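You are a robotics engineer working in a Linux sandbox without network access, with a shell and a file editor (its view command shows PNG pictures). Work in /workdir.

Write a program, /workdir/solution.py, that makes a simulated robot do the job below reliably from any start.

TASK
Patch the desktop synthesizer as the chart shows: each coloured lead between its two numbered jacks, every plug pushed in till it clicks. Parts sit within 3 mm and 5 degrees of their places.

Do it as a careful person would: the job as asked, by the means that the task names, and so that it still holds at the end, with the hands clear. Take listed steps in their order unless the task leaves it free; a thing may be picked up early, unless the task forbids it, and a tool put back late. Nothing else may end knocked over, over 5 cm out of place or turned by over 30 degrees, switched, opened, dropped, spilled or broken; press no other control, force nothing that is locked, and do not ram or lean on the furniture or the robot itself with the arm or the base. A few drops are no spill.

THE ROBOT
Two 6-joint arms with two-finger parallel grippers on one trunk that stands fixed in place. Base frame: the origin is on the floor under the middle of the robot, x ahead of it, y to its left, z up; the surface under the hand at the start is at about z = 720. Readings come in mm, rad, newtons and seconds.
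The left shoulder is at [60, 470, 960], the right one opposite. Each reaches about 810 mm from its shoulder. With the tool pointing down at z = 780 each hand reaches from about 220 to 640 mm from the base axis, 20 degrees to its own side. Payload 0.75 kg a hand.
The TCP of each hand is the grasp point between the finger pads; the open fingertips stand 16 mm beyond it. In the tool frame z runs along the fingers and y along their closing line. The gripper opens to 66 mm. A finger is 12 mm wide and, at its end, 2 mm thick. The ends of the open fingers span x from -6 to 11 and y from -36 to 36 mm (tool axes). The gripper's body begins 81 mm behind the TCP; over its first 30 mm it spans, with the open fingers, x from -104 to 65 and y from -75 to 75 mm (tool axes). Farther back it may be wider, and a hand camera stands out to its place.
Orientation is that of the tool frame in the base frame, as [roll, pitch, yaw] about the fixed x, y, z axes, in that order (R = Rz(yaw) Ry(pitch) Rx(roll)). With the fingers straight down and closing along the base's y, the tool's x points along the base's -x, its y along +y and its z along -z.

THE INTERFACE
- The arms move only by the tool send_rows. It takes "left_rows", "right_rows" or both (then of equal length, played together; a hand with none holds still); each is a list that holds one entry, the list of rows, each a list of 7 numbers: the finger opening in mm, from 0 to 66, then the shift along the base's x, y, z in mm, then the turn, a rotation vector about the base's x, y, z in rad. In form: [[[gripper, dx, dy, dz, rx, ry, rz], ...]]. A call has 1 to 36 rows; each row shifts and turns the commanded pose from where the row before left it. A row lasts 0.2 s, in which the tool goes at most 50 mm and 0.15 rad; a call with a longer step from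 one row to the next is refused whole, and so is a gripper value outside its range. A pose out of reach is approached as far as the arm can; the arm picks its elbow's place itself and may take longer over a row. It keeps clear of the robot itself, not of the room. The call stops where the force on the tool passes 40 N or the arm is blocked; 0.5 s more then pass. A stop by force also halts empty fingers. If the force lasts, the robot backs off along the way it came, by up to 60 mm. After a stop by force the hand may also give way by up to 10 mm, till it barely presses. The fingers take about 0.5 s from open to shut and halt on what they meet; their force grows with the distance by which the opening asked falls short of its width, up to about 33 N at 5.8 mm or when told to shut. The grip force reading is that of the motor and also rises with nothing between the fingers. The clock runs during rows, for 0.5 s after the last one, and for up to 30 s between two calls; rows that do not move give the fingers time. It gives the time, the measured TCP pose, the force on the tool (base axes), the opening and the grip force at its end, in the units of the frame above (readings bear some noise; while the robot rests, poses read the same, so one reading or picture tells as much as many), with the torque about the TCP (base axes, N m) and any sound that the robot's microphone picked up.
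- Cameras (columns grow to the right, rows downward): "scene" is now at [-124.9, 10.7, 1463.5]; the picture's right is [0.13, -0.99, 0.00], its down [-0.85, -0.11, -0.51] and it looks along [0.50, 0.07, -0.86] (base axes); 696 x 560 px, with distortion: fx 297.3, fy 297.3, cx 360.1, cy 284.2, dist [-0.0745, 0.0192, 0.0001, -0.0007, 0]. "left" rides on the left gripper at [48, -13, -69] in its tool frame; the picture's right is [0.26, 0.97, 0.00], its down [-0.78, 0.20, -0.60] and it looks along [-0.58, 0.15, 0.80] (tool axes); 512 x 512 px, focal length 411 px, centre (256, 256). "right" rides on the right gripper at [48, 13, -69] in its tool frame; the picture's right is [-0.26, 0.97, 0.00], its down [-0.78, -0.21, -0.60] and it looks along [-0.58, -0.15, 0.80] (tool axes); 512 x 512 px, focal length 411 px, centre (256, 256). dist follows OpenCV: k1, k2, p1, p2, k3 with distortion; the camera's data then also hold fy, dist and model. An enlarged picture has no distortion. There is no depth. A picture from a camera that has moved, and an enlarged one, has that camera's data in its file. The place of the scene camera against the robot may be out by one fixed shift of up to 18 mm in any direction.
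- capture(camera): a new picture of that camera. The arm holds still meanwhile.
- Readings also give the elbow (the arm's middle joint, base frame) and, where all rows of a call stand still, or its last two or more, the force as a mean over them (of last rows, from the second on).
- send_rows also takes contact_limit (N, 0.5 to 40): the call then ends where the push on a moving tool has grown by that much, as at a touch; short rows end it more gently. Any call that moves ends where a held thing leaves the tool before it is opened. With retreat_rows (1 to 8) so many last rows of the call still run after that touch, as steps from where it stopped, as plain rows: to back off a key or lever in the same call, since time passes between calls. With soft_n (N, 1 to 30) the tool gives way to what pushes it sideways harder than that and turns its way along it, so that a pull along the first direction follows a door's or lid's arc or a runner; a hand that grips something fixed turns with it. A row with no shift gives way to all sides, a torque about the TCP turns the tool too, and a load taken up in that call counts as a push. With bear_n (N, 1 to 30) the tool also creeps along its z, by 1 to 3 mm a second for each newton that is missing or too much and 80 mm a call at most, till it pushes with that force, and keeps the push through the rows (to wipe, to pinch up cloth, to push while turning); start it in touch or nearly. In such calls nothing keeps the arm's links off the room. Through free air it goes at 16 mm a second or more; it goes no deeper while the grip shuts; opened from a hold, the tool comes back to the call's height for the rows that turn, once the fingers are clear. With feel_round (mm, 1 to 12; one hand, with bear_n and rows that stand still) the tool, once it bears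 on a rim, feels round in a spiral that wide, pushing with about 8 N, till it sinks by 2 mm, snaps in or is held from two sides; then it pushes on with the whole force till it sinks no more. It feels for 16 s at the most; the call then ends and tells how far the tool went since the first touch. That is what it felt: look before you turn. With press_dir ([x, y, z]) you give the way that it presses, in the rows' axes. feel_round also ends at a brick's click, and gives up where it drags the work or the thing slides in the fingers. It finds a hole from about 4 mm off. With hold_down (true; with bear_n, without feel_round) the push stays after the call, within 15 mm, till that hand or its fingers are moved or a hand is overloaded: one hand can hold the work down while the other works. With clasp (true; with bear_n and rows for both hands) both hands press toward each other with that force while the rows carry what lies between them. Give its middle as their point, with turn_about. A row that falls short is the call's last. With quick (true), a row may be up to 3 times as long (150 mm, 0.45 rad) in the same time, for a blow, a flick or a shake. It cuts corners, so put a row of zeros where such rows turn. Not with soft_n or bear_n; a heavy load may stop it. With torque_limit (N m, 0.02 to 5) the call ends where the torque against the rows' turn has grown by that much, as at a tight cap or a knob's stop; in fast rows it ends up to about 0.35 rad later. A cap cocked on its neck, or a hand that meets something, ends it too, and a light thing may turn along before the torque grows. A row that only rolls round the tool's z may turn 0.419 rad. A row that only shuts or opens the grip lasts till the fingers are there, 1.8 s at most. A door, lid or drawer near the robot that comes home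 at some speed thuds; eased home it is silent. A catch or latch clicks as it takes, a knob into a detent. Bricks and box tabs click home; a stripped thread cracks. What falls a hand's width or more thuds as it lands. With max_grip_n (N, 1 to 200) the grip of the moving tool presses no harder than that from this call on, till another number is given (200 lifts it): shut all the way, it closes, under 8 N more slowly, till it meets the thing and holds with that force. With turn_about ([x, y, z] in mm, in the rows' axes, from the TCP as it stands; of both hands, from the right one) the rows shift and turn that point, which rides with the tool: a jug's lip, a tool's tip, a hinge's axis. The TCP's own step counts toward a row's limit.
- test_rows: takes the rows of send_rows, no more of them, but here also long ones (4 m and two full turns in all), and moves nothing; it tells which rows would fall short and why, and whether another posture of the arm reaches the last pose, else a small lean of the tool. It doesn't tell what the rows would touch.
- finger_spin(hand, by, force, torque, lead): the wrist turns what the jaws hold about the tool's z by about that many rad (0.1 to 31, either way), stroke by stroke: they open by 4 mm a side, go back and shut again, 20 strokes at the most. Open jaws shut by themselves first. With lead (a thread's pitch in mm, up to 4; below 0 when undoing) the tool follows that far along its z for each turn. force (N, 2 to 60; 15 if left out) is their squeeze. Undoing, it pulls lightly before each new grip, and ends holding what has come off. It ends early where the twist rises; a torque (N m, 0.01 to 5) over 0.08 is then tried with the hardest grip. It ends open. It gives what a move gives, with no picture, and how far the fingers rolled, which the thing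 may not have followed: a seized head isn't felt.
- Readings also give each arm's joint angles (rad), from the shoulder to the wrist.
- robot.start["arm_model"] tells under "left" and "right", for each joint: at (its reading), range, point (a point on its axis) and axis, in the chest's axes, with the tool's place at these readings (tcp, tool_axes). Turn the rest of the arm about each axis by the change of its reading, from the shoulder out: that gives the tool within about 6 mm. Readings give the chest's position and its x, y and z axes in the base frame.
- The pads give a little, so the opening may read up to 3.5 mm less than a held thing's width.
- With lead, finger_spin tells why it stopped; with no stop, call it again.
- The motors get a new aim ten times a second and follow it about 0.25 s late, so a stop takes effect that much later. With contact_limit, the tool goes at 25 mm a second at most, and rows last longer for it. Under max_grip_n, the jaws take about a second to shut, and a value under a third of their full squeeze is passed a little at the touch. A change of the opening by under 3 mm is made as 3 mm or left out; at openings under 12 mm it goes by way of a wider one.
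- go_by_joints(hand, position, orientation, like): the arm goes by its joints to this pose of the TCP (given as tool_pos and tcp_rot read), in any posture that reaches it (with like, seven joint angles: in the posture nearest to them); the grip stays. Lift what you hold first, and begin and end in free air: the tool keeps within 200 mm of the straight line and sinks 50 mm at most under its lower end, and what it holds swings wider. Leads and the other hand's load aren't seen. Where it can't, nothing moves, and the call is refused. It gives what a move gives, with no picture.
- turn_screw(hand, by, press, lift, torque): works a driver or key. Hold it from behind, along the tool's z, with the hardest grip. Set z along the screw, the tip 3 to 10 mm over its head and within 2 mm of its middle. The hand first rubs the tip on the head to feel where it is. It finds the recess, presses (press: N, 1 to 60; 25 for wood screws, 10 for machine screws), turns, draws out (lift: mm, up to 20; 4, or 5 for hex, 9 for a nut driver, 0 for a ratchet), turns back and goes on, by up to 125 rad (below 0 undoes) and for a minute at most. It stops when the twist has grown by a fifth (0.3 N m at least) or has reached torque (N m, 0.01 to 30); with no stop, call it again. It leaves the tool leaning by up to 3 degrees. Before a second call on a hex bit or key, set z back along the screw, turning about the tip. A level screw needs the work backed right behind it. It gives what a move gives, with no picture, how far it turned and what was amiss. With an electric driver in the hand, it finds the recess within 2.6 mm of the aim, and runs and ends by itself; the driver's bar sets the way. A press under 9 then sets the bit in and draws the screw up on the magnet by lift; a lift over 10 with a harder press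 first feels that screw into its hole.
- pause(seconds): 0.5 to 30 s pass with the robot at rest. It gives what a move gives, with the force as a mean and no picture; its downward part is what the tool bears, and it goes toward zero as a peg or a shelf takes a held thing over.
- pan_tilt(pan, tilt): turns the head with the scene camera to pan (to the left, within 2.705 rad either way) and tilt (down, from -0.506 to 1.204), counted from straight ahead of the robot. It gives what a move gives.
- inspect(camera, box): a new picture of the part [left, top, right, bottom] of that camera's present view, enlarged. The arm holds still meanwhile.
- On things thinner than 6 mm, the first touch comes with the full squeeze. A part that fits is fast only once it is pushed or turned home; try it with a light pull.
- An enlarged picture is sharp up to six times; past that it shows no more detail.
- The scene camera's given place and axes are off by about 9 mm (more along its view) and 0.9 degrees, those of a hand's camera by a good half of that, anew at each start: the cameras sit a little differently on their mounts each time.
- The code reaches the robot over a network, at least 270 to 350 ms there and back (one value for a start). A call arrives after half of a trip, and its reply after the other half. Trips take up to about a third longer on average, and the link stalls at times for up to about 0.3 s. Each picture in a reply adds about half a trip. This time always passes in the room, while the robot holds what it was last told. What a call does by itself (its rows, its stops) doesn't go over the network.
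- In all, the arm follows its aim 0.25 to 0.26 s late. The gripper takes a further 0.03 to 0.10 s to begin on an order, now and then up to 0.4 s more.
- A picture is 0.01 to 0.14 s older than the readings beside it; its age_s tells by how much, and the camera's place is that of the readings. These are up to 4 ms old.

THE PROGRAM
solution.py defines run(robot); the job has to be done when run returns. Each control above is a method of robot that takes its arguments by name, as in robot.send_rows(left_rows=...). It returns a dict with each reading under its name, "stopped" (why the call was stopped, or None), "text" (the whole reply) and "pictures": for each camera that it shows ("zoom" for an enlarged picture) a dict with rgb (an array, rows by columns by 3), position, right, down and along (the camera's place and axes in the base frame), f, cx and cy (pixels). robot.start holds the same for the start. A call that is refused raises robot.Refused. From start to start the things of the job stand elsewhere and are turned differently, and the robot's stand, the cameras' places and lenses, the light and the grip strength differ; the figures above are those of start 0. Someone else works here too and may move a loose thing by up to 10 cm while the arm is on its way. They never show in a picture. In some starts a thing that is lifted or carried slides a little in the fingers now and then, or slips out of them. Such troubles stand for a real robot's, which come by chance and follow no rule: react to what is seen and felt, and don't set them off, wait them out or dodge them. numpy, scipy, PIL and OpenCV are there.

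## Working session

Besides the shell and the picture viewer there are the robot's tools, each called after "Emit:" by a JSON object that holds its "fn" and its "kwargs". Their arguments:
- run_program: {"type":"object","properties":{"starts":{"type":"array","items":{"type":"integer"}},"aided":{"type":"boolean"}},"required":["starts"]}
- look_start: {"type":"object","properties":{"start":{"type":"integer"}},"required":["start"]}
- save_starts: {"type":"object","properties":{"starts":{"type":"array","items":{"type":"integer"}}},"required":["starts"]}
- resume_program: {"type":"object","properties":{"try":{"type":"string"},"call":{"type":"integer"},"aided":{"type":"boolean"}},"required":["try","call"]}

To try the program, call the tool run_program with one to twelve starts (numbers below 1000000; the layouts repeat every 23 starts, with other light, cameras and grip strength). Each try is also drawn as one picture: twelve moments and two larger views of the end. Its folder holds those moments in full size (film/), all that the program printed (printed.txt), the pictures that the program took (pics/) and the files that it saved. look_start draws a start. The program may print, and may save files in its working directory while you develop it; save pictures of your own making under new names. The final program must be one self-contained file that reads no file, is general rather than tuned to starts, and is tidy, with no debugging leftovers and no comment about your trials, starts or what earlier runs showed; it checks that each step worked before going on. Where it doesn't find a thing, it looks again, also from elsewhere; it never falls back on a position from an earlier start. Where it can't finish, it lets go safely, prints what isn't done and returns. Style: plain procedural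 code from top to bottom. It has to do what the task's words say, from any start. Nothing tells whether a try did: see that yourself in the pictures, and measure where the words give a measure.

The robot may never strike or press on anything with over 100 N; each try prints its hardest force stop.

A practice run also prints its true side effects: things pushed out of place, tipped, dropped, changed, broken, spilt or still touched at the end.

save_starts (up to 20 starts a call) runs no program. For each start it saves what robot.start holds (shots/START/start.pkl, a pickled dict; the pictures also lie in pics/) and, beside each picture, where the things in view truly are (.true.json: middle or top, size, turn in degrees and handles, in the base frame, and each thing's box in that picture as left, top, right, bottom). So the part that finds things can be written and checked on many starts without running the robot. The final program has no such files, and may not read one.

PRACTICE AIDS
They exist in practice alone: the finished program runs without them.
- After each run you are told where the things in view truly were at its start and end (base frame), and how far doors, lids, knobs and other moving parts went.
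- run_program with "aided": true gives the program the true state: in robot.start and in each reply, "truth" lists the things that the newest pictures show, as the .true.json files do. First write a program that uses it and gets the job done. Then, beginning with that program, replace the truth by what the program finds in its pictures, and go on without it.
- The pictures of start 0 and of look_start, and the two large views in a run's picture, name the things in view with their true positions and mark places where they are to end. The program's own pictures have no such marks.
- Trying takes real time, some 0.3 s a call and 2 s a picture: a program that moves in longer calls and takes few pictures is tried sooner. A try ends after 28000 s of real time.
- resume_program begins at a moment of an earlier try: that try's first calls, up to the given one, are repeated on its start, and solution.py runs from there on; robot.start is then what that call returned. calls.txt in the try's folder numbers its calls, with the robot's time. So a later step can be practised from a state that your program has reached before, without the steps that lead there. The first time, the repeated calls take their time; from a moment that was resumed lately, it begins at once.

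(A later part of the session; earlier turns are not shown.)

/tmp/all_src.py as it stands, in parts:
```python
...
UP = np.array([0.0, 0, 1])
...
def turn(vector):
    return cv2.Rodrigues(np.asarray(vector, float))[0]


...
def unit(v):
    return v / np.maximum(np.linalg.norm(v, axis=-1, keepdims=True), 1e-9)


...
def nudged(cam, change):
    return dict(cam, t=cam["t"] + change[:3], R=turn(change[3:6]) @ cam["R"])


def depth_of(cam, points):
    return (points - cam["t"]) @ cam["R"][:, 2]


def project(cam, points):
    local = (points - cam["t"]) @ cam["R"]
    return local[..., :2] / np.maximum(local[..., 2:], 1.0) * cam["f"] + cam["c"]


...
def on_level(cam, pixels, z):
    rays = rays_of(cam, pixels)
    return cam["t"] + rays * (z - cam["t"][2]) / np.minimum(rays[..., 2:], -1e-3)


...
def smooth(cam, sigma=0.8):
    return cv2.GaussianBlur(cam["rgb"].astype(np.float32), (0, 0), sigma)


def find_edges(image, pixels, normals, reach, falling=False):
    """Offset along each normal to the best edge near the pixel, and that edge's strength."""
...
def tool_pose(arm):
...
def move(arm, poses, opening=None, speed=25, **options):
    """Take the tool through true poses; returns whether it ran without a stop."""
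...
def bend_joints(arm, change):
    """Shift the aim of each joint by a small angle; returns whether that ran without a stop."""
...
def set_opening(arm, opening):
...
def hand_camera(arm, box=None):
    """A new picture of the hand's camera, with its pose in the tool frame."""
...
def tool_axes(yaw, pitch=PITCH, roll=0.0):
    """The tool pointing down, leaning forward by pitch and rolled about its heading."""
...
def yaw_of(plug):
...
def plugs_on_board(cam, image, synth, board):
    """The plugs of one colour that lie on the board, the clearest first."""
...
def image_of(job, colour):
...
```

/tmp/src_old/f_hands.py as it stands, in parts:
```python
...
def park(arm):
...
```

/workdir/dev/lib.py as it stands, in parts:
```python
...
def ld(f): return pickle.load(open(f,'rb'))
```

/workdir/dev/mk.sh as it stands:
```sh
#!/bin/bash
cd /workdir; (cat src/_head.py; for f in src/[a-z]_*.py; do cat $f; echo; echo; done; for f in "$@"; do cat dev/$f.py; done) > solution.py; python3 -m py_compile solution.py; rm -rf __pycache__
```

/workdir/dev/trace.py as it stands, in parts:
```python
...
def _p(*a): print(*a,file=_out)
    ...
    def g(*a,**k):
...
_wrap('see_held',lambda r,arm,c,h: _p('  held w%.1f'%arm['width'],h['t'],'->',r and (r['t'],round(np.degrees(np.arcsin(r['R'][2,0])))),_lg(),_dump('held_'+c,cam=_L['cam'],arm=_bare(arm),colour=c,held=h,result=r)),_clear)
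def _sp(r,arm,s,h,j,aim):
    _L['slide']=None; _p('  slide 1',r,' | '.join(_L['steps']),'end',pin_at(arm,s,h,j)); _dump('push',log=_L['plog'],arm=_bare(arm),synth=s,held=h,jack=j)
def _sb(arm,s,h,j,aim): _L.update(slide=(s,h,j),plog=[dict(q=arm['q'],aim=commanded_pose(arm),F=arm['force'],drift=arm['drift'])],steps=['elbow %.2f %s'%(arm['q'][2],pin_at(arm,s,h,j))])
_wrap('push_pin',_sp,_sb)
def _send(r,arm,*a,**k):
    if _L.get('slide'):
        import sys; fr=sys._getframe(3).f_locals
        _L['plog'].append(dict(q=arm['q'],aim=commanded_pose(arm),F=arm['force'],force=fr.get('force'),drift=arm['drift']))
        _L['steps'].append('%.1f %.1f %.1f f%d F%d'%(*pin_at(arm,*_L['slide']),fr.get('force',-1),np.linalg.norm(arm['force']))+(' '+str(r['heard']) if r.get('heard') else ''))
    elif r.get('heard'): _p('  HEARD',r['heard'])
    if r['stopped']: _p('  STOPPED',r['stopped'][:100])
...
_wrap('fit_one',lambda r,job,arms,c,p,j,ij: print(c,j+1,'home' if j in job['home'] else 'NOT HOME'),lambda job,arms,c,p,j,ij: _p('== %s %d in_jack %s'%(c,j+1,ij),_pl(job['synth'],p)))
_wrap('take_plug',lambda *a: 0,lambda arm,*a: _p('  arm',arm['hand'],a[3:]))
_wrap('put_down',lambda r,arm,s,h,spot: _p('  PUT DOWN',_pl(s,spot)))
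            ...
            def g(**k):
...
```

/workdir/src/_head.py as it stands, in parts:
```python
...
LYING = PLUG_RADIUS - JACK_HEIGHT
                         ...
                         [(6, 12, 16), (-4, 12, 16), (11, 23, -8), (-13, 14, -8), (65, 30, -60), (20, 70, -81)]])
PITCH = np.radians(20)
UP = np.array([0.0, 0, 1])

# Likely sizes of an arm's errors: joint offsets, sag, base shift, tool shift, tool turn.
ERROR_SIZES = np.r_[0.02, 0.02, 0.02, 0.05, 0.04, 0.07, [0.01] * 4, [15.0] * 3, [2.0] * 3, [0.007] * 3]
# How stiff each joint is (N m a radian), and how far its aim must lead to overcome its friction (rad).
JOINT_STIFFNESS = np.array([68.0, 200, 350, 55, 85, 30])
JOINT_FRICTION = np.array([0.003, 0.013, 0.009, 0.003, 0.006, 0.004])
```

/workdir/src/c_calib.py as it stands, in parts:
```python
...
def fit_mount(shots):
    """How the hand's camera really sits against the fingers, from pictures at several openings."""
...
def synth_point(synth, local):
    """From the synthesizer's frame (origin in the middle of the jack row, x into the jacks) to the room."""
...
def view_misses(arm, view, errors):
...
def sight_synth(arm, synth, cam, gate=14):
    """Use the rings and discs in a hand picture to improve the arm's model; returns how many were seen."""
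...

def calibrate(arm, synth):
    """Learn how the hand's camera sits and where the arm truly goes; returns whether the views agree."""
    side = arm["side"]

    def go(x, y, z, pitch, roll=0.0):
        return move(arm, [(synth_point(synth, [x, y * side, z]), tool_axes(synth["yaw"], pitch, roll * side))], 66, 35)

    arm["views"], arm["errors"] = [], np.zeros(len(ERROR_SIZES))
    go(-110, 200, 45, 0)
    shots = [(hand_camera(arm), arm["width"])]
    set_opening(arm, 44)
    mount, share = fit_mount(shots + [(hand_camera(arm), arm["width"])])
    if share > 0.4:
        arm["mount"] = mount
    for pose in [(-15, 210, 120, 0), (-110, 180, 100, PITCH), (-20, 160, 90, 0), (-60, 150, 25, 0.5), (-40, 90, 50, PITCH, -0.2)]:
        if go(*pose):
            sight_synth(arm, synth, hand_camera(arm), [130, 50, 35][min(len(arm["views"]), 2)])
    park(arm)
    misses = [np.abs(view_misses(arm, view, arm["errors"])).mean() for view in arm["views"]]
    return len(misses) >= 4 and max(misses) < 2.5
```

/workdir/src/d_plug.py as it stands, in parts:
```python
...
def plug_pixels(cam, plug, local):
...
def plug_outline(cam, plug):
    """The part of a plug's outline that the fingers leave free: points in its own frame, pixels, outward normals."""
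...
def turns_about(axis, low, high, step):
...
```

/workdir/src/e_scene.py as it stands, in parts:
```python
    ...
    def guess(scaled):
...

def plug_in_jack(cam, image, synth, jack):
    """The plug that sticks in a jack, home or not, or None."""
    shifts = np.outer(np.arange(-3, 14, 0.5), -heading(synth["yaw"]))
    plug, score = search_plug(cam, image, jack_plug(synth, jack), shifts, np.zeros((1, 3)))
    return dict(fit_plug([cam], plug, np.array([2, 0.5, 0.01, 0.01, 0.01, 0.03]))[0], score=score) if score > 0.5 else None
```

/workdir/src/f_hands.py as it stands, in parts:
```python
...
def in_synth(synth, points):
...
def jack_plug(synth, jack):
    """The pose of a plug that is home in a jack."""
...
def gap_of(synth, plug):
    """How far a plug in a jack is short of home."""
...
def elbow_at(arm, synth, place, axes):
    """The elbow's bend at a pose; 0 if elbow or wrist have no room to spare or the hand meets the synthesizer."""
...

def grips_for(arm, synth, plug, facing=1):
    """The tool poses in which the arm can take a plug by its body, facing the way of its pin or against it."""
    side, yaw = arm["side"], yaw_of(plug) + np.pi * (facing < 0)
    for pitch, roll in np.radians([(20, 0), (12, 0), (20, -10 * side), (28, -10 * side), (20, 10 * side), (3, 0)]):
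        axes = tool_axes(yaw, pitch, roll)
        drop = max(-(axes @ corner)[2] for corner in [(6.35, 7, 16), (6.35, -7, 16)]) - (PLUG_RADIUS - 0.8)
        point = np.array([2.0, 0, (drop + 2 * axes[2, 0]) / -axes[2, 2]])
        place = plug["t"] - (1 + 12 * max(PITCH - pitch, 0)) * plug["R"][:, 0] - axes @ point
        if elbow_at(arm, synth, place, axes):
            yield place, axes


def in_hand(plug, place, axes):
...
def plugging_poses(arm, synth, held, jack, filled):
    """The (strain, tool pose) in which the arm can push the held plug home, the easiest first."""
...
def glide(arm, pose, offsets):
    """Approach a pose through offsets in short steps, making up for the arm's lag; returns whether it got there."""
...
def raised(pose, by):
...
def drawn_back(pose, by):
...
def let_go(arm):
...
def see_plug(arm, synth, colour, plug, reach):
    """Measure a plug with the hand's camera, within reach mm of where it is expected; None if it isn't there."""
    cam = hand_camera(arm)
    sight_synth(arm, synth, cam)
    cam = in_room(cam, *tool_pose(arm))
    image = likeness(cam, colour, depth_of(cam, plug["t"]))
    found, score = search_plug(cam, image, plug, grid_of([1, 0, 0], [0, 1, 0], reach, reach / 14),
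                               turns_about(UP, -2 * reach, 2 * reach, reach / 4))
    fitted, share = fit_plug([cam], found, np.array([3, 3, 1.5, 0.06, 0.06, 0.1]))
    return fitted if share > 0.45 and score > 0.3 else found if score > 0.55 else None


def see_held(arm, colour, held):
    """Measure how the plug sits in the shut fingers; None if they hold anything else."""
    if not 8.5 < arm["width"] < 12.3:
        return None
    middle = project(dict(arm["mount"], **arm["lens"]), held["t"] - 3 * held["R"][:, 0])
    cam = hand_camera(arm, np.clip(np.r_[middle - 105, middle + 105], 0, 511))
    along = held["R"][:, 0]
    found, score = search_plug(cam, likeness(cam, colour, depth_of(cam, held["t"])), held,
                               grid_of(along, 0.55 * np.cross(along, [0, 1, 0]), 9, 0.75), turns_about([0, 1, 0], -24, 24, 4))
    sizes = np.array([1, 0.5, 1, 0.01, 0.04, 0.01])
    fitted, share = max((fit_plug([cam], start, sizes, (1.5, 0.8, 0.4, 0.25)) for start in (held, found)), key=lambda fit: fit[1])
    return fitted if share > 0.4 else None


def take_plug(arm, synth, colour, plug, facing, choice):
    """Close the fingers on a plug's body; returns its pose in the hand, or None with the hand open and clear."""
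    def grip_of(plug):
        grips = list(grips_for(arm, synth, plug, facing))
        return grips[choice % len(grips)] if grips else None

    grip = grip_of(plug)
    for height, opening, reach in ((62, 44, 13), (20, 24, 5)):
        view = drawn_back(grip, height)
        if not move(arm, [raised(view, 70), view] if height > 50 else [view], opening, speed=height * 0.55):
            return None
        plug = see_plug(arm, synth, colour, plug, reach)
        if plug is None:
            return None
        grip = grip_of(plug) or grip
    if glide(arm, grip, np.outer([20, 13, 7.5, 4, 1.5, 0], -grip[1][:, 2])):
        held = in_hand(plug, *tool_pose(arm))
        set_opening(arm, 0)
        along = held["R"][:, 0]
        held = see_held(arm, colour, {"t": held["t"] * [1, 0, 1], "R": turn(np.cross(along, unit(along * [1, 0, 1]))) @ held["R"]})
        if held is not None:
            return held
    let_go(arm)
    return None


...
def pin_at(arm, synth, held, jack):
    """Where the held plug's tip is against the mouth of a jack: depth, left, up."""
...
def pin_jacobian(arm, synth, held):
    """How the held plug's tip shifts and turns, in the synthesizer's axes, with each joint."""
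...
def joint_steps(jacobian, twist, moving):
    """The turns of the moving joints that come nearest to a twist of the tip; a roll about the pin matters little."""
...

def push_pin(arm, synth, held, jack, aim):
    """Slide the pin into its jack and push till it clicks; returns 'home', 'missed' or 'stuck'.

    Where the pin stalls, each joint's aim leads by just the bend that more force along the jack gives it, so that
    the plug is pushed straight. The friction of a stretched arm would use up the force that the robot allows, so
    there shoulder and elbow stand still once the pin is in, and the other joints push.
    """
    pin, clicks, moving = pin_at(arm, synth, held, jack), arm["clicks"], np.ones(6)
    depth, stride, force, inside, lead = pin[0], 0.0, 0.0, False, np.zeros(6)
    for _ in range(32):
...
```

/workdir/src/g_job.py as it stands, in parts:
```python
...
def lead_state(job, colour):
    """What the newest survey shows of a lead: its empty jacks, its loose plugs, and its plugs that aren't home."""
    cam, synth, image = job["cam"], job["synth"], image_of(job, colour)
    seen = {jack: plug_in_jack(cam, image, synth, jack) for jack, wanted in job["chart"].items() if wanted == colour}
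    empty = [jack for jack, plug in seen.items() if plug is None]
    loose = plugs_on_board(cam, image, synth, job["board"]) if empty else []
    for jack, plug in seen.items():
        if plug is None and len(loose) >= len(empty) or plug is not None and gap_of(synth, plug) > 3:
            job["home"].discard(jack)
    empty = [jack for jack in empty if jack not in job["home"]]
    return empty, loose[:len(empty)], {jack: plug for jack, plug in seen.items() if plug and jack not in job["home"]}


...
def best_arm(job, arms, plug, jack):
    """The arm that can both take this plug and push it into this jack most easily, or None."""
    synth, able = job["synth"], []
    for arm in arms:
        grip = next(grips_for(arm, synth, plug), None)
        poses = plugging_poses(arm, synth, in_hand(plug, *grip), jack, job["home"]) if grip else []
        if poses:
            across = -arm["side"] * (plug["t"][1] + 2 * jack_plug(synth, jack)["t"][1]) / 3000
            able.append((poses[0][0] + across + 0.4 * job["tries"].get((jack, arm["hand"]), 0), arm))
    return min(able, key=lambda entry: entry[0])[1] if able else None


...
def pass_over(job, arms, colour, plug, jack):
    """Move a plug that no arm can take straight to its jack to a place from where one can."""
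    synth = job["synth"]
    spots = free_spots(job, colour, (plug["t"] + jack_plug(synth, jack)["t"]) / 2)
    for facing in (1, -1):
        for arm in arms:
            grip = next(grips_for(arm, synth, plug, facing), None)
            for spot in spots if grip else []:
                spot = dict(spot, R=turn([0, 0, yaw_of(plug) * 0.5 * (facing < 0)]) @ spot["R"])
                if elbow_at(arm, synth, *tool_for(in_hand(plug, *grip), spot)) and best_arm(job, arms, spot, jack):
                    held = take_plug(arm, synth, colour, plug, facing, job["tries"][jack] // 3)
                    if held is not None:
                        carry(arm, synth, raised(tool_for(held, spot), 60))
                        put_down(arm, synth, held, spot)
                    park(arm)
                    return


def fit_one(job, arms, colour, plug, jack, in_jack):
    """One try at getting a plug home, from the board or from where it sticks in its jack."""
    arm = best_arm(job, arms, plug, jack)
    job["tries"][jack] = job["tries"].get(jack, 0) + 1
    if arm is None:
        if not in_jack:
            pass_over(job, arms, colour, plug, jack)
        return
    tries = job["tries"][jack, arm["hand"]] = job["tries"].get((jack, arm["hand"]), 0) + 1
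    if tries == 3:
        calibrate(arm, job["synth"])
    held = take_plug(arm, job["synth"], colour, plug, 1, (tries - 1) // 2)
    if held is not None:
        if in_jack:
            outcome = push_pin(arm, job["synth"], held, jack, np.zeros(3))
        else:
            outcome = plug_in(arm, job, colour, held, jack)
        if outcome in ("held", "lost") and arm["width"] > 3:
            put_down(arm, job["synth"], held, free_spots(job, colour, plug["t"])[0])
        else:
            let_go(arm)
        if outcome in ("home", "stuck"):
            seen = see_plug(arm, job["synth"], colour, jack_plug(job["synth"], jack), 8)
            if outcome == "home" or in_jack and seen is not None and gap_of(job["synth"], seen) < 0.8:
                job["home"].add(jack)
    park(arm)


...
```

View /workdir/pics/v.png

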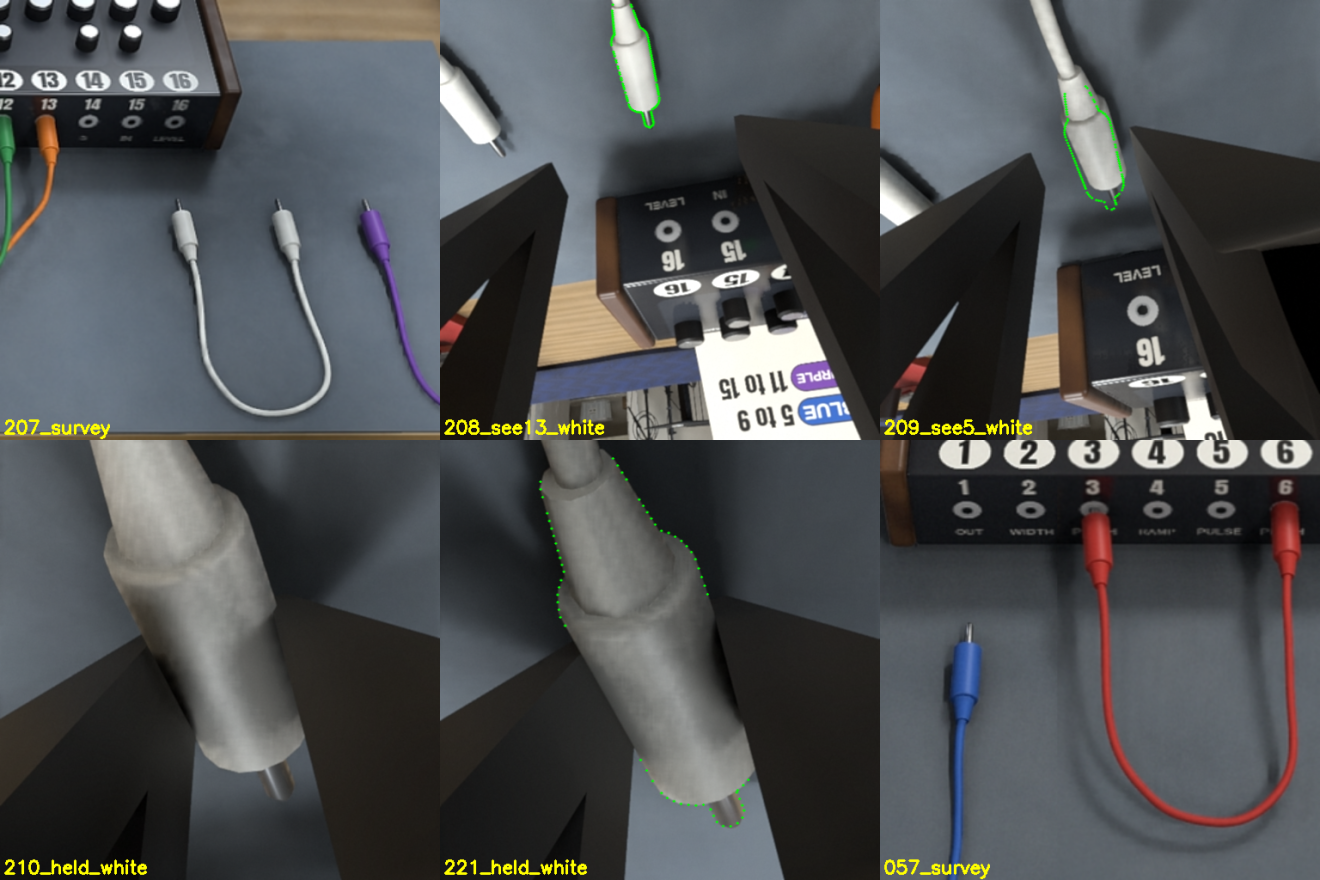

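```bash
cd /workdir && cat > dev/ed.py <<'EOF'
def sub(path, old, new):
    path='/workdir/'+path; s=open(path).read(); assert s.count(old)==1,(path,old,s.count(old)); open(path,'w').write(s.replace(old,new))
def redo(path, name, new):
    """replace top-level function `name`"""
    import re
    path='/workdir/'+path; s=open(path).read(); i=s.index('def %s('%name); m=re.search(r'\n\n\n(?=\S)',s[i:])
    j=i+m.start() if m else len(s.rstrip('\n')); open(path,'w').write(s[:i]+new.strip('\n')+s[j:])
EOF
python3 - <<'EOF'
exec(open('/workdir/dev/ed.py').read())
redo('src/d_plug.py','fit_plug','''
def fit_plug(cam, plug, sizes, reaches):
    """Fit a plug's pose to the edges in a picture; also returns the share of its outline that was found."""
    image, change, scale = smooth(cam), np.zeros(6), cam["f"] / depth_of(cam, plug["t"])
    for reach in reaches:
        points, pixels, normals = plug_outline(cam, nudged(plug, change))
        offset, strength = find_edges(image, pixels, normals, max(reach * scale, 1.5))
        good, edges = strength > 3, pixels + offset[:, None] * normals

        def misses(scaled):
            gaps = ((plug_pixels(cam, nudged(plug, scaled * sizes), points) - edges) * normals).sum(1)
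            return np.r_[gaps[good] / scale / (0.3 * reach), scaled]

        fit = least_squares(misses, change / sizes, loss="soft_l1", max_nfev=15)
        change = fit.x * sizes
    return nudged(plug, change), np.sum(np.abs(fit.fun[:-6]) < 1.7) / max(len(points), 30)


def best_fit(cam, guesses, sizes, reaches):
    """The best fit from these guesses; if none is good, also from guesses slid along the plug."""
    fits = []
    for slide in (0, -2.5, 2.5, -5, 5):
        fits += [fit_plug(cam, dict(guess, t=guess["t"] + slide * guess["R"][:, 0]), sizes, reaches) for guess in guesses]
        if max(share for _, share in fits) > 0.68:
            break
    return max(fits, key=lambda fit: fit[1])
''')
redo('src/e_scene.py','plug_in_jack','''
def plug_in_jack(cam, image, synth, jack):
    """The plug that sticks in a jack, home or not, or None."""
    home = jack_plug(synth, jack)
    shifts = np.mgrid[-14:3.1:0.5, -3:3.1:0.75, 0:1].reshape(3, -1).T @ home["R"].T
    plug, score = search_plug(cam, image, home, shifts, turns_about(UP, -9, 9, 3))
    return dict(plug, score=score) if score > 0.55 else None
''')
sub('src/f_hands.py','''    fitted, share = fit_plug([cam], found, np.array([3, 3, 1.5, 0.06, 0.06, 0.1]))
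''','''    fitted, share = best_fit(cam, [found, plug] if reach < 10 else [found], np.array([3, 3, 1.5, 0.06, 0.06, 0.1]), (1.5, 0.8, 0.5))
''')
sub('src/f_hands.py','''    sizes = np.array([1, 0.5, 1, 0.01, 0.04, 0.01])
    fitted, share = max((fit_plug([cam], start, sizes, (1.5, 0.8, 0.4, 0.25)) for start in (held, found)), key=lambda fit: fit[1])
''','''    fitted, share = best_fit(cam, [held, found], np.array([1, 0.5, 1, 0.01, 0.04, 0.01]), (1.5, 0.8, 0.4, 0.25))
''')
EOF
cat > dev/v1.py <<'EOF'
exec(open('/workdir/dev/lib.py').read())
import time
# re-run see_plug / see_held on dumps
for f in sorted(glob.glob('runs/%s*/*_see*.pkl'%sys.argv[1])+glob.glob('runs/%s*/*_held*.pkl'%sys.argv[1])):
    if not all(k in f for k in sys.argv[2:]): continue
    d=ld(f); arm=d['arm']; hand_camera=lambda *a: d['cam']; sight_synth=lambda *a:0; L=[]
    bf=globals().get('_bf') or best_fit; _bf=bf
    def best_fit(*a):
        r=_bf(*a); L.append(r[1]); return r
    t=time.time()
    if 'held' in d: r=see_held(arm,d['colour'],d['held']); g=lambda p:p and p['t']
    else: r=see_plug(arm,d['synth'],d['colour'],d['plug'],d['reach']); g=lambda p:p and in_synth(d['synth'],p['t'])
    o=d['result']
    if (r is None)!=(o is None) or r is not None and (np.linalg.norm(r['t']-o['t'])>1 or L[0]<0.5): print(f[5:-4],g(o),g(r),np.round(L,2),'%.1fs'%(time.time()-t))
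EOF
python3 dev/v1.py 025 white; python3 dev/v1.py 028 see8
cat > dev/v2.py <<'EOF'
exec(open('/workdir/dev/lib.py').read())
for f in sorted(glob.glob('runs/%s*/*_survey.pkl'%sys.argv[1]))[int(sys.argv[2])::int(sys.argv[3])]:
    j=ld(f)['job']; j['images']={}; out=[]
    for jack,c in j['chart'].items():
        S=[]; sp=globals().get('_sp') or search_plug; _sp=sp
        def search_plug(*a):
            r=_sp(*a); S.append(r[1]); return r
        p=plug_in_jack(j['cam'],image_of(j,c),j['synth'],jack)
        if p or S[0]>0.25: out.append('%d%s:%.2f%s'%(jack+1,'*' if jack in j['home'] else '',S[0],' g%.1f'%gap_of(j['synth'],p) if p else ''))
    print(f[5:-11],' '.join(out))
EOF
python3 dev/v2.py 025 1 4
```

```text
025_start101/209_see5_white [ -68.2  -210.08  -22.93] [ -72.66 -209.03  -23.53] [0.83] 0.1s
025_start101/210_held_white None [ 5.19  0.08 12.55] [0.71] 0.1s
025_start101/213_see5_white [ -72.25 -209.04  -22.2 ] [ -72.79 -209.33  -23.53] [0.79] 0.1s
025_start101/224_see8_white [  -8.79 -209.68    1.45] [ -10.26 -209.58    1.62] [0.7] 0.1s
025_start102/165_see8_white [ -13.07 -153.28    0.  ] [ -13.31 -154.17    1.86] [0.81] 0.1s
028_start1/040_see8_red [-13.68 153.43   0.  ] [-14.25 153.77   1.08] [0.71] 0.1s
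028_start1/048_see8_red [-9.11 69.39  0.  ] [-13.16  70.11   0.95] [0.72] 0.1s
028_start101/018_see8_red [ -5.1  154.51   0.  ] [ -8.4  155.36   0.73] [0.72] 0.1s
028_start102/026_see8_red [-9.42 69.7   0.  ] [-14.45  69.92   1.29] [0.73] 0.1s
028_start13/017_see8_red [-16.8  153.51   2.06] [-17.51 153.59   1.02] [0.7] 0.1s
025_start101/018 13:1.00 g4.2
025_start101/042 7:0.99 g5.3 10*:0.96 g-2.4 13*:0.95 g-1.9
025_start101/069 7*:0.89 g-2.6 10*:0.95 g-2.4 12*:0.98 g0.8 13*:0.96 g-2.1
025_start101/097 3:1.00 g4.2 6*:0.94 g1.2 7*:0.87 g-2.6 10*:0.97 g-2.8 12*:0.97 g1.4 13*:0.99 g-1.1
025_start101/122 3:0.90 g0.9 6*:0.91 g1.1 7*:0.86 g-2.6 10*:0.97 g-2.6 12*:0.98 g1.0 13*:0.96 g-2.1
025_start101/175 3*:0.93 g0.8 5:0.94 g4.8 6*:0.90 g0.8 7*:0.86 g-3.0 10*:0.99 g-2.4 12*:0.98 g0.9 13*:0.94 g-2.1
025_start101/189 3*:0.90 g0.7 5:0.97 g5.0 6*:0.90 g0.2 7*:0.87 g-3.0 10*:1.00 g-2.4 12*:0.99 g0.9 13*:0.95 g-2.0
025_start101/204 3*:0.90 g0.6 5*:0.76 g0.5 6*:0.90 g1.0 7*:0.87 g-2.7 10*:0.99 g-2.7 12*:0.99 g0.8 13*:0.96 g-2.3
025_start101/225 3*:0.92 g2.1 5*:0.79 g1.8 6*:0.91 g1.9 7*:0.89 g-2.5 10*:1.00 g-2.1 12*:0.99 g1.3 13*:0.96 g-1.6 14*:1.00 g0.3 16*:1.00 g1.0
025_start101/256 1*:0.86 g1.6 2*:0.91 g2.0 3*:0.89 g1.4 5*:0.73 g1.2 6*:0.88 g1.3 7*:0.88 g-0.7 10*:0.98 g-1.7 12*:0.99 g1.4 13*:0.93 g-0.8 14*:0.92 g0.4 16*:0.92 g0.3
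025_start102/018 13*:0.93 g0.6
025_start102/057 3:1.00 g5.7 6*:0.88 g-2.8 10*:0.97 g1.3 13*:0.88 g1.5
025_start102/084 3*:0.83 g-2.9 6*:0.84 g-3.0 7*:0.98 g0.8 10*:0.97 g0.9 12*:0.99 g1.1 13*:0.91 g1.1
025_start102/125 3*:0.84 g-3.0 5:1.00 g4.7 6*:0.84 g-3.0 7*:0.97 g0.6 9*:0.91 g1.0 10*:0.95 g0.8 12*:1.00 g1.0 13*:0.93 g0.6
025_start102/155 3*:0.84 g-3.0 5:1.00 g4.3 6*:0.81 g-2.6 7*:0.98 g0.4 9*:0.91 g0.8 10*:0.97 g0.3 12*:1.00 g0.7 13*:0.94 g0.5
025_start102/195 1*:0.83 g1.2 2*:0.84 g1.5 3*:0.82 g1.0 5:1.00 g5.2 6*:0.84 g-3.0 7*:0.98 g1.0 9*:0.91 g1.3 10*:1.00 g0.8 12*:0.99 g1.5 13*:0.91 g1.4 14*:1.00 g0.2 16*:0.97 g0.6
```

```bash
cd /workdir && python3 - <<'EOF'
exec(open('/workdir/dev/ed.py').read())
sub('src/_head.py','''PITCH = np.radians(20)
''','''PITCH = np.radians(20)

# Ways to take a plug: the hand's pitch and roll (degrees), how far behind the body's middle and how deep below it (mm).
BODY_GRIPS = [(20, 0, 1, 5.2), (12, 0, 2.7, 5.2), (20, -10, 1, 5.2), (28, -10, 1, 5.2), (20, 10, 1, 5.2), (3, 0, 4.6, 5.2)]
BOOT_GRIPS = [(28, -12, 22, 7.5), (28, 0, 22, 7), (20, -12, 22, 7), (20, 0, 22, 6.5), (20, 10, 22, 7)]
''')
redo('src/f_hands.py','grips_for','''
def grips_for(arm, synth, plug, ways=BODY_GRIPS, facing=1):
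    """The tool poses in which the arm can take a plug, facing the way of its pin or against it."""
    found = []
    for pitch, roll, behind, deep in ways:
        axes = tool_axes(yaw_of(plug) + np.pi * (facing < 0), np.radians(pitch), np.radians(roll * arm["side"]))
        drop = max(-(axes @ corner)[2] for corner in [(6.35, 7, 16), (6.35, -7, 16)]) - deep
        place = plug["t"] - behind * plug["R"][:, 0] - axes @ [2.0, 0, (drop + 2 * axes[2, 0]) / -axes[2, 2]]
        if elbow_at(arm, synth, place, axes):
            found.append((place, axes))
    return found
''')
redo('src/f_hands.py','take_plug','''
def take_plug(arm, synth, colour, plug, ways, facing, choice):
    """Close the fingers on a plug; returns its pose in the hand, or None with the hand open and clear."""
    def grip_of(plug):
        grips = grips_for(arm, synth, plug, ways, facing)
        return grips[choice % len(grips)] if grips else None

    grip = grip_of(plug)
    for height, opening, reach in ((62, 44, 13), (20, 24, 5)):
        view = grip and drawn_back(grip, height)
        if not (view and move(arm, [raised(view, 70), view] if height > 50 else [view], opening, speed=height * 0.55)):
            return None
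        plug = see_plug(arm, synth, colour, plug, reach)
        if plug is None:
            return None
        grip = grip_of(plug) or grip
    if glide(arm, grip, np.outer([20, 13, 7.5, 4, 1.5, 0], -grip[1][:, 2])):
        held = in_hand(plug, *tool_pose(arm))
        set_opening(arm, 0)
        along = held["R"][:, 0]
        held = {"t": held["t"] * [1, 0, 1], "R": turn(np.cross(along, unit(along * [1, 0, 1]))) @ held["R"]}
        if ways is BOOT_GRIPS and 2 < arm["width"] < 12.3:
            return held
        held = see_held(arm, colour, held)
        if held is not None:
            return held
    let_go(arm)
    return None
''')
redo('src/f_hands.py','push_pin','''
def push_pin(arm, synth, held, jack, aim, deepest):
    """Slide the pin into its jack and push till it clicks; returns 'home', 'missed' or 'stuck'.

    Where the pin stalls, each joint's aim leads by just the bend that more force along the jack gives it, so that
    the plug is pushed straight. The friction of a stretched arm would use up the force that the robot allows, so
    there shoulder and elbow stand still once the pin is in, and the other joints push. The robot takes a long lead
    for a blocked arm, so the last of the force is given in the way that doesn't bend the soft first joint.
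    """
    pin, clicks, moving = pin_at(arm, synth, held, jack), arm["clicks"], np.ones(6)
    depth, stride, force, inside, lead = pin[0], 0.0, 0.0, False, np.zeros(6)
    for _ in range(32):
        short, depth = stride - (pin[0] - depth), pin[0]
        jacobian, change, way = pin_jacobian(arm, synth, held), np.zeros(6), np.array([1.0, 0, 0])
        if not inside and depth > 2.8:
            aim, inside = pin, True
            moving[1:3] = arm["q"][2] > 1.65
            change = JOINT_FRICTION * (np.sign(joint_steps(jacobian, np.eye(6)[0], moving).round(6)) - arm["drift"])
        more = max(np.clip(3 * short / max(stride, 1), -2, 3), -force) if depth > -0.8 else 0.0
        force, stride = force + more, 2.2 if depth < 7 else 1.0
        if force > (29 if inside else 12 if depth > 1 else 7) or depth > deepest:
            break
        if np.linalg.norm(arm["slack"][:3]) > 72:
            way -= unit(jacobian[:3, 0]) * unit(jacobian[:3, 0])[0]
        bend = way @ jacobian[:3] * more / 1000 / JOINT_STIFFNESS
        along = tool_pose(arm)[1] @ held["R"][:, 0] @ turn([0, 0, synth["yaw"]])
        twist = np.r_[stride - short * (depth > -0.8), 0.5 * (aim - pin)[1:] * [not inside, moving[1] or not inside],
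                      np.clip(0.5 * np.cross(along, [1, 0, 0]), -0.03, 0.03)]
        lead += bend
        if not bend_joints(arm, change + bend + joint_steps(jacobian, twist, moving)):
            lead[:] = 0
            break
        pin = pin_at(arm, synth, held, jack)
        if arm["clicks"] > clicks:
            break
    bend_joints(arm, -lead)
    return "home" if arm["clicks"] > clicks and pin[0] > 8 else "stuck" if inside else "missed"
''')
sub('src/f_hands.py','push_pin(arm, synth, held, jack, aim)\n            if','push_pin(arm, synth, held, jack, aim, 17)\n            if')
sub('src/g_job.py','''        grip = next(grips_for(arm, synth, plug), None)
        poses = plugging_poses(arm, synth, in_hand(plug, *grip), jack, job["home"]) if grip else []
''','''        grips = grips_for(arm, synth, plug)
        poses = plugging_poses(arm, synth, in_hand(plug, *grips[0]), jack, job["home"]) if grips else []
''')
sub('src/g_job.py','''            grip = next(grips_for(arm, synth, plug, facing), None)
            for spot in spots if grip else []:''','''            grips = grips_for(arm, synth, plug, facing=facing)
            for spot in spots if grips else []:''')
sub('src/g_job.py','in_hand(plug, *grip), spot))','in_hand(plug, *grips[0]), spot))')
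sub('src/g_job.py','take_plug(arm, synth, colour, plug, facing,','take_plug(arm, synth, colour, plug, BODY_GRIPS, facing,')
sub('src/g_job.py','colour, plug, 1, (tries - 1) // 2)','colour, plug, BOOT_GRIPS if in_jack else BODY_GRIPS, 1, (tries - 1) // 2)')
sub('src/g_job.py','held, jack, np.zeros(3))','held, jack, np.zeros(3), 22)')
sub('src/g_job.py','''    loose = plugs_on_board(cam, image, synth, job["board"]) if empty else []
''','''    loose = plugs_on_board(cam, image, synth, job["board"]) if empty else []
    for plug in filter(None, seen.values()):
        behind = on_level(cam, project(cam, plug["t"]), synth["place"][2] + LYING)
        loose = [other for other in loose if np.linalg.norm(other["t"] - behind) > 14]
''')
redo('src/c_calib.py','calibrate','''
def calibrate(arm, synth):
    """Learn how the hand's camera sits and where the arm truly goes; keeps what it knew if the views don't agree."""
    side, known = arm["side"], {name: arm[name] for name in ("views", "errors", "mount")}

    def go(x, y, z, pitch, roll=0.0):
        for nearer in range(0, 140, 10):
            pose = synth_point(synth, [x - nearer, (y + nearer / 2) * side, z]), tool_axes(synth["yaw"], pitch, roll * side)
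            if elbow_at(arm, synth, *pose):
                return move(arm, [pose], 66, 35)

    arm["views"], arm["errors"] = [], np.zeros(len(ERROR_SIZES))
    go(-110, 200, 55, 0)
    shots = [(hand_camera(arm), arm["width"])]
    set_opening(arm, 44)
    mount, share = fit_mount(shots + [(hand_camera(arm), arm["width"])])
    if share > 0.4:
        arm["mount"] = mount
    for pose in [(-15, 210, 120, 0), (-110, 180, 100, PITCH), (-20, 160, 90, 0), (-60, 150, 35, 0.5), (-40, 90, 50, PITCH, -0.2)]:
        if go(*pose):
            sight_synth(arm, synth, hand_camera(arm), [130, 50, 35][min(len(arm["views"]), 2)])
    park(arm)
    misses = [np.abs(view_misses(arm, view, arm["errors"])).mean() for view in arm["views"]]
    if len(misses) >= 4 and max(misses) < 2.5:
        return True
    arm.update(known)
    return False
''')
sub('dev/trace.py','def _sp(r,arm,s,h,j,aim):','def _sp(r,arm,s,h,j,*a):')
sub('dev/trace.py','def _sb(arm,s,h,j,aim):','def _sb(arm,s,h,j,*a):')
sub('dev/trace.py',"steps=['elbow %.2f %s'%(arm['q'][2],pin_at(arm,s,h,j))]","steps=['elbow %.2f %s w%.1f'%(arm['q'][2],pin_at(arm,s,h,j),arm['width'])]")
sub('dev/trace.py',"_p('  arm',arm['hand'],a[3:])","_p('  arm',arm['hand'],a[4:])")
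sub('dev/trace.py',"    elif r.get('heard')","        if np.linalg.norm(arm['slack'][:3])>80: _p('  TEXT',r['text'][:200].replace('\\n',' '))\n    elif r.get('heard')")
open('/workdir/dev/boot.py','w').write('''

_pp=push_pin
def push_pin(arm,s,h,j,aim,deepest): return _pp(arm,s,h,j,aim,7.5 if deepest<20 else deepest)
''')
EOF
dev/mk.sh trace hard boot
```

```text
(no output)
```

Emit:
{"fn": "run_program", "kwargs": {"starts": [101,1,13,20], "aided": true}}

```text
start 101: the program ran to its end; ended at 529 s after 337 calls; force stops 0; side effects: none; picture: runs/029_start101/film.png
truly, at the start (base frame, mm): yellow synth plug middle [454.0, 322.0, 754.0], turned -90.0 degrees; yellow synth plug middle [454.0, 258.0, 754.0], turned -90.0 degrees; red synth plug middle [454.0, 82.0, 754.0], turned -90.0 degrees; red synth plug middle [454.0, 18.0, 754.0], turned -90.0 degrees; blue synth plug middle [454.0, 202.0, 754.0], turned -90.0 degrees; blue synth plug middle [454.0, 138.0, 754.0], turned -90.0 degrees; green synth plug middle [454.0, -158.0, 754.0], turned -90.0 degrees; green synth plug middle [454.0, -222.0, 754.0], turned -90.0 degrees; orange synth plug middle [454.0, -38.0, 754.0], turned -90.0 degrees; orange synth plug middle [454.0, -102.0, 754.0], turned -90.0 degrees; purple synth plug middle [454.0, -398.0, 754.0], turned -90.0 degrees; purple synth plug middle [454.0, -462.0, 754.0], turned -90.0 degrees; white synth plug middle [454.0, -278.0, 754.0], turned -90.0 degrees; white synth plug middle [454.0, -342.0, 754.0], turned -90.0 degrees; red synth lead middle [369.0, 50.0, 751.0]; blue synth lead middle [369.0, 170.0, 751.0]
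truly, at the end (base frame, mm): yellow synth plug middle [454.0, 322.0, 754.0], turned -90.0 degrees; yellow synth plug middle [454.0, 258.0, 754.0], turned -90.0 degrees; red synth plug middle [505.0, 84.0, 775.0], turned -89.0 degrees; red synth plug middle [504.0, 1.0, 776.0], turned -93.0 degrees; blue synth plug middle [454.0, 202.0, 754.0], turned -90.0 degrees; blue synth plug middle [454.0, 138.0, 754.0], turned -90.0 degrees; green synth plug middle [512.0, -28.0, 778.0], turned -90.0 degrees; green synth plug middle [505.0, -168.0, 776.0], turned -90.0 degrees; orange synth plug middle [454.0, -38.0, 754.0], turned -90.0 degrees; orange synth plug middle [454.0, -102.0, 754.0], turned -90.0 degrees; purple synth plug middle [454.0, -398.0, 754.0], turned -90.0 degrees; purple synth plug middle [454.0, -462.0, 754.0], turned -90.0 degrees; white synth plug middle [454.0, -278.0, 754.0], turned -90.0 degrees; white synth plug middle [454.0, -342.0, 754.0], turned -90.0 degrees; purple synth lead middle [369.0, -430.0, 751.0]; white synth lead middle [370.0, -310.0, 751.0]
green 7 NOT HOME
green 7 NOT HOME
green 12 NOT HOME
green 12 NOT HOME
green 7 home
green 12 NOT HOME
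red 3 NOT HOME
red 3 NOT HOME
red 6 NOT HOME
red 6 NOT HOME
red 3 NOT HOME
red 6 NOT HOME
Not done: the red plug is not home in jack 3.
Not done: the red plug is not home in jack 6.
Not done: the green plug is not home in jack 12.

start 1: the program ran to its end; ended at 617 s after 416 calls; force stops 0; side effects: none; picture: runs/029_start1/film.png
truly, at the start (base frame, mm): yellow synth plug middle [454.0, 422.0, 754.0], turned -90.0 degrees; yellow synth plug middle [454.0, 358.0, 754.0], turned -90.0 degrees; red synth plug middle [454.0, 182.0, 754.0], turned -90.0 degrees; red synth plug middle [454.0, 118.0, 754.0], turned -90.0 degrees; blue synth plug middle [454.0, 302.0, 754.0], turned -90.0 degrees; blue synth plug middle [454.0, 238.0, 754.0], turned -90.0 degrees; green synth plug middle [454.0, -58.0, 754.0], turned -90.0 degrees; green synth plug middle [454.0, -122.0, 754.0], turned -90.0 degrees; orange synth plug middle [454.0, 62.0, 754.0], turned -90.0 degrees; orange synth plug middle [454.0, -2.0, 754.0], turned -90.0 degrees; purple synth plug middle [454.0, -298.0, 754.0], turned -90.0 degrees; purple synth plug middle [454.0, -362.0, 754.0], turned -90.0 degrees; white synth plug middle [454.0, -178.0, 754.0], turned -90.0 degrees; white synth plug middle [454.0, -242.0, 754.0], turned -90.0 degrees; green synth lead middle [370.0, -90.0, 751.0]; blue synth lead middle [369.0, 270.0, 751.0]
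truly, at the end (base frame, mm): yellow synth plug middle [454.0, 422.0, 754.0], turned -90.0 degrees; yellow synth plug middle [454.0, 358.0, 754.0], turned -90.0 degrees; red synth plug middle [507.0, 184.0, 777.0], turned -88.0 degrees; red synth plug middle [507.0, 100.0, 777.0], turned -88.0 degrees; blue synth plug middle [454.0, 302.0, 754.0], turned -90.0 degrees; blue synth plug middle [454.0, 238.0, 754.0], turned -90.0 degrees; green synth plug middle [509.0, 72.0, 777.0], turned -88.0 degrees; green synth plug middle [507.0, -67.0, 777.0], turned -93.0 degrees; orange synth plug middle [454.0, 62.0, 754.0], turned -90.0 degrees; orange synth plug middle [454.0, -2.0, 754.0], turned -90.0 degrees; purple synth plug middle [454.0, -298.0, 754.0], turned -90.0 degrees; purple synth plug middle [454.0, -362.0, 754.0], turned -90.0 degrees; white synth plug middle [454.0, -178.0, 754.0], turned -90.0 degrees; white synth plug middle [454.0, -242.0, 754.0], turned -90.0 degrees; yellow synth lead middle [369.0, 390.0, 751.0]; purple synth lead middle [369.0, -330.0, 751.0]
green 7 NOT HOME
green 7 NOT HOME
green 12 NOT HOME
green 12 NOT HOME
green 7 NOT HOME
green 12 NOT HOME
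red 3 NOT HOME
red 3 NOT HOME
red 6 NOT HOME
red 6 NOT HOME
red 3 NOT HOME
red 6 NOT HOME
Not done: the red plug is not home in jack 3.
Not done: the red plug is not home in jack 6.
Not done: the green plug is not home in jack 7.
Not done: the green plug is not home in jack 12.

start 13: the program ran to its end; ended at 599 s after 425 calls; force stops 0; side effects: none; picture: runs/029_start13/film.png
truly, at the start (base frame, mm): yellow synth plug middle [454.0, 222.0, 754.0], turned -90.0 degrees; yellow synth plug middle [454.0, 158.0, 754.0], turned -90.0 degrees; red synth plug middle [454.0, -18.0, 754.0], turned -90.0 degrees; red synth plug middle [454.0, -82.0, 754.0], turned -90.0 degrees; blue synth plug middle [454.0, 102.0, 754.0], turned -90.0 degrees; blue synth plug middle [454.0, 38.0, 754.0], turned -90.0 degrees; green synth plug middle [454.0, -258.0, 754.0], turned -90.0 degrees; green synth plug middle [454.0, -322.0, 754.0], turned -90.0 degrees; orange synth plug middle [454.0, -138.0, 754.0], turned -90.0 degrees; orange synth plug middle [454.0, -202.0, 754.0], turned -90.0 degrees; purple synth plug middle [454.0, -498.0, 754.0], turned -90.0 degrees; purple synth plug middle [454.0, -562.0, 754.0], turned -90.0 degrees; white synth plug middle [454.0, -378.0, 754.0], turned -90.0 degrees; white synth plug middle [454.0, -442.0, 754.0], turned -90.0 degrees; blue synth lead middle [369.0, 70.0, 751.0]; red synth lead middle [369.0, -50.0, 751.0]
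truly, at the end (base frame, mm): yellow synth plug middle [454.0, 222.0, 754.0], turned -90.0 degrees; yellow synth plug middle [454.0, 158.0, 754.0], turned -90.0 degrees; red synth plug middle [542.0, -10.0, 778.0], turned -94.0 degrees; red synth plug middle [531.0, -94.0, 778.0], turned -92.0 degrees; blue synth plug middle [454.0, 102.0, 754.0], turned -90.0 degrees; blue synth plug middle [454.0, 38.0, 754.0], turned -90.0 degrees; green synth plug middle [527.0, -120.0, 777.0], turned -96.0 degrees; green synth plug middle [517.0, -261.0, 777.0], turned -95.0 degrees; orange synth plug middle [454.0, -138.0, 754.0], turned -90.0 degrees; orange synth plug middle [454.0, -202.0, 754.0], turned -90.0 degrees; purple synth plug middle [454.0, -498.0, 754.0], turned -90.0 degrees; purple synth plug middle [454.0, -562.0, 754.0], turned -90.0 degrees; white synth plug middle [454.0, -378.0, 754.0], turned -90.0 degrees; white synth plug middle [454.0, -442.0, 754.0], turned -90.0 degrees; white synth lead middle [370.0, -410.0, 751.0]; purple synth lead middle [369.0, -530.0, 751.0]
red 3 NOT HOME
red 3 NOT HOME
red 6 NOT HOME
red 6 NOT HOME
red 3 home
red 6 home
green 7 NOT HOME
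green 7 NOT HOME
green 12 NOT HOME
green 12 NOT HOME
green 7 NOT HOME
green 12 NOT HOME
Not done: the red plug is not home in jack 6.
Not done: the green plug is not home in jack 7.
Not done: the green plug is not home in jack 12.

start 20: the program ran to its end; ended at 491 s after 331 calls; force stops 0; side effects: none; picture: runs/029_start20/film.png
truly, at the start (base frame, mm): yellow synth plug middle [454.0, 372.0, 754.0], turned -90.0 degrees; yellow synth plug middle [454.0, 308.0, 754.0], turned -90.0 degrees; red synth plug middle [454.0, 132.0, 754.0], turned -90.0 degrees; red synth plug middle [454.0, 68.0, 754.0], turned -90.0 degrees; blue synth plug middle [454.0, 252.0, 754.0], turned -90.0 degrees; blue synth plug middle [454.0, 188.0, 754.0], turned -90.0 degrees; green synth plug middle [454.0, -108.0, 754.0], turned -90.0 degrees; green synth plug middle [454.0, -172.0, 754.0], turned -90.0 degrees; orange synth plug middle [454.0, 12.0, 754.0], turned -90.0 degrees; orange synth plug middle [454.0, -52.0, 754.0], turned -90.0 degrees; purple synth plug middle [454.0, -348.0, 754.0], turned -90.0 degrees; purple synth plug middle [454.0, -412.0, 754.0], turned -90.0 degrees; white synth plug middle [454.0, -228.0, 754.0], turned -90.0 degrees; white synth plug middle [454.0, -292.0, 754.0], turned -90.0 degrees; red synth lead middle [369.0, 100.0, 751.0]; blue synth lead middle [369.0, 220.0, 751.0]
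truly, at the end (base frame, mm): yellow synth plug middle [454.0, 372.0, 754.0], turned -90.0 degrees; yellow synth plug middle [454.0, 308.0, 754.0], turned -90.0 degrees; red synth plug middle [512.0, 134.0, 778.0], turned -90.0 degrees; red synth plug middle [511.0, 50.0, 778.0], turned -90.0 degrees; blue synth plug middle [454.0, 252.0, 754.0], turned -90.0 degrees; blue synth plug middle [454.0, 188.0, 754.0], turned -90.0 degrees; green synth plug middle [508.0, 21.0, 777.0], turned -88.0 degrees; green synth plug middle [512.0, -118.0, 778.0], turned -90.0 degrees; orange synth plug middle [454.0, 12.0, 754.0], turned -90.0 degrees; orange synth plug middle [454.0, -52.0, 754.0], turned -90.0 degrees; purple synth plug middle [454.0, -348.0, 754.0], turned -90.0 degrees; purple synth plug middle [454.0, -412.0, 754.0], turned -90.0 degrees; white synth plug middle [454.0, -228.0, 754.0], turned -90.0 degrees; white synth plug middle [454.0, -292.0, 754.0], turned -90.0 degrees; purple synth lead middle [369.0, -380.0, 751.0]; yellow synth lead middle [369.0, 340.0, 751.0]
red 3 NOT HOME
red 3 home
red 6 NOT HOME
red 6 home
green 7 NOT HOME
green 7 NOT HOME
green 12 NOT HOME
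green 12 home
green 7 home
Not done: the green plug is not home in jack 7.
```

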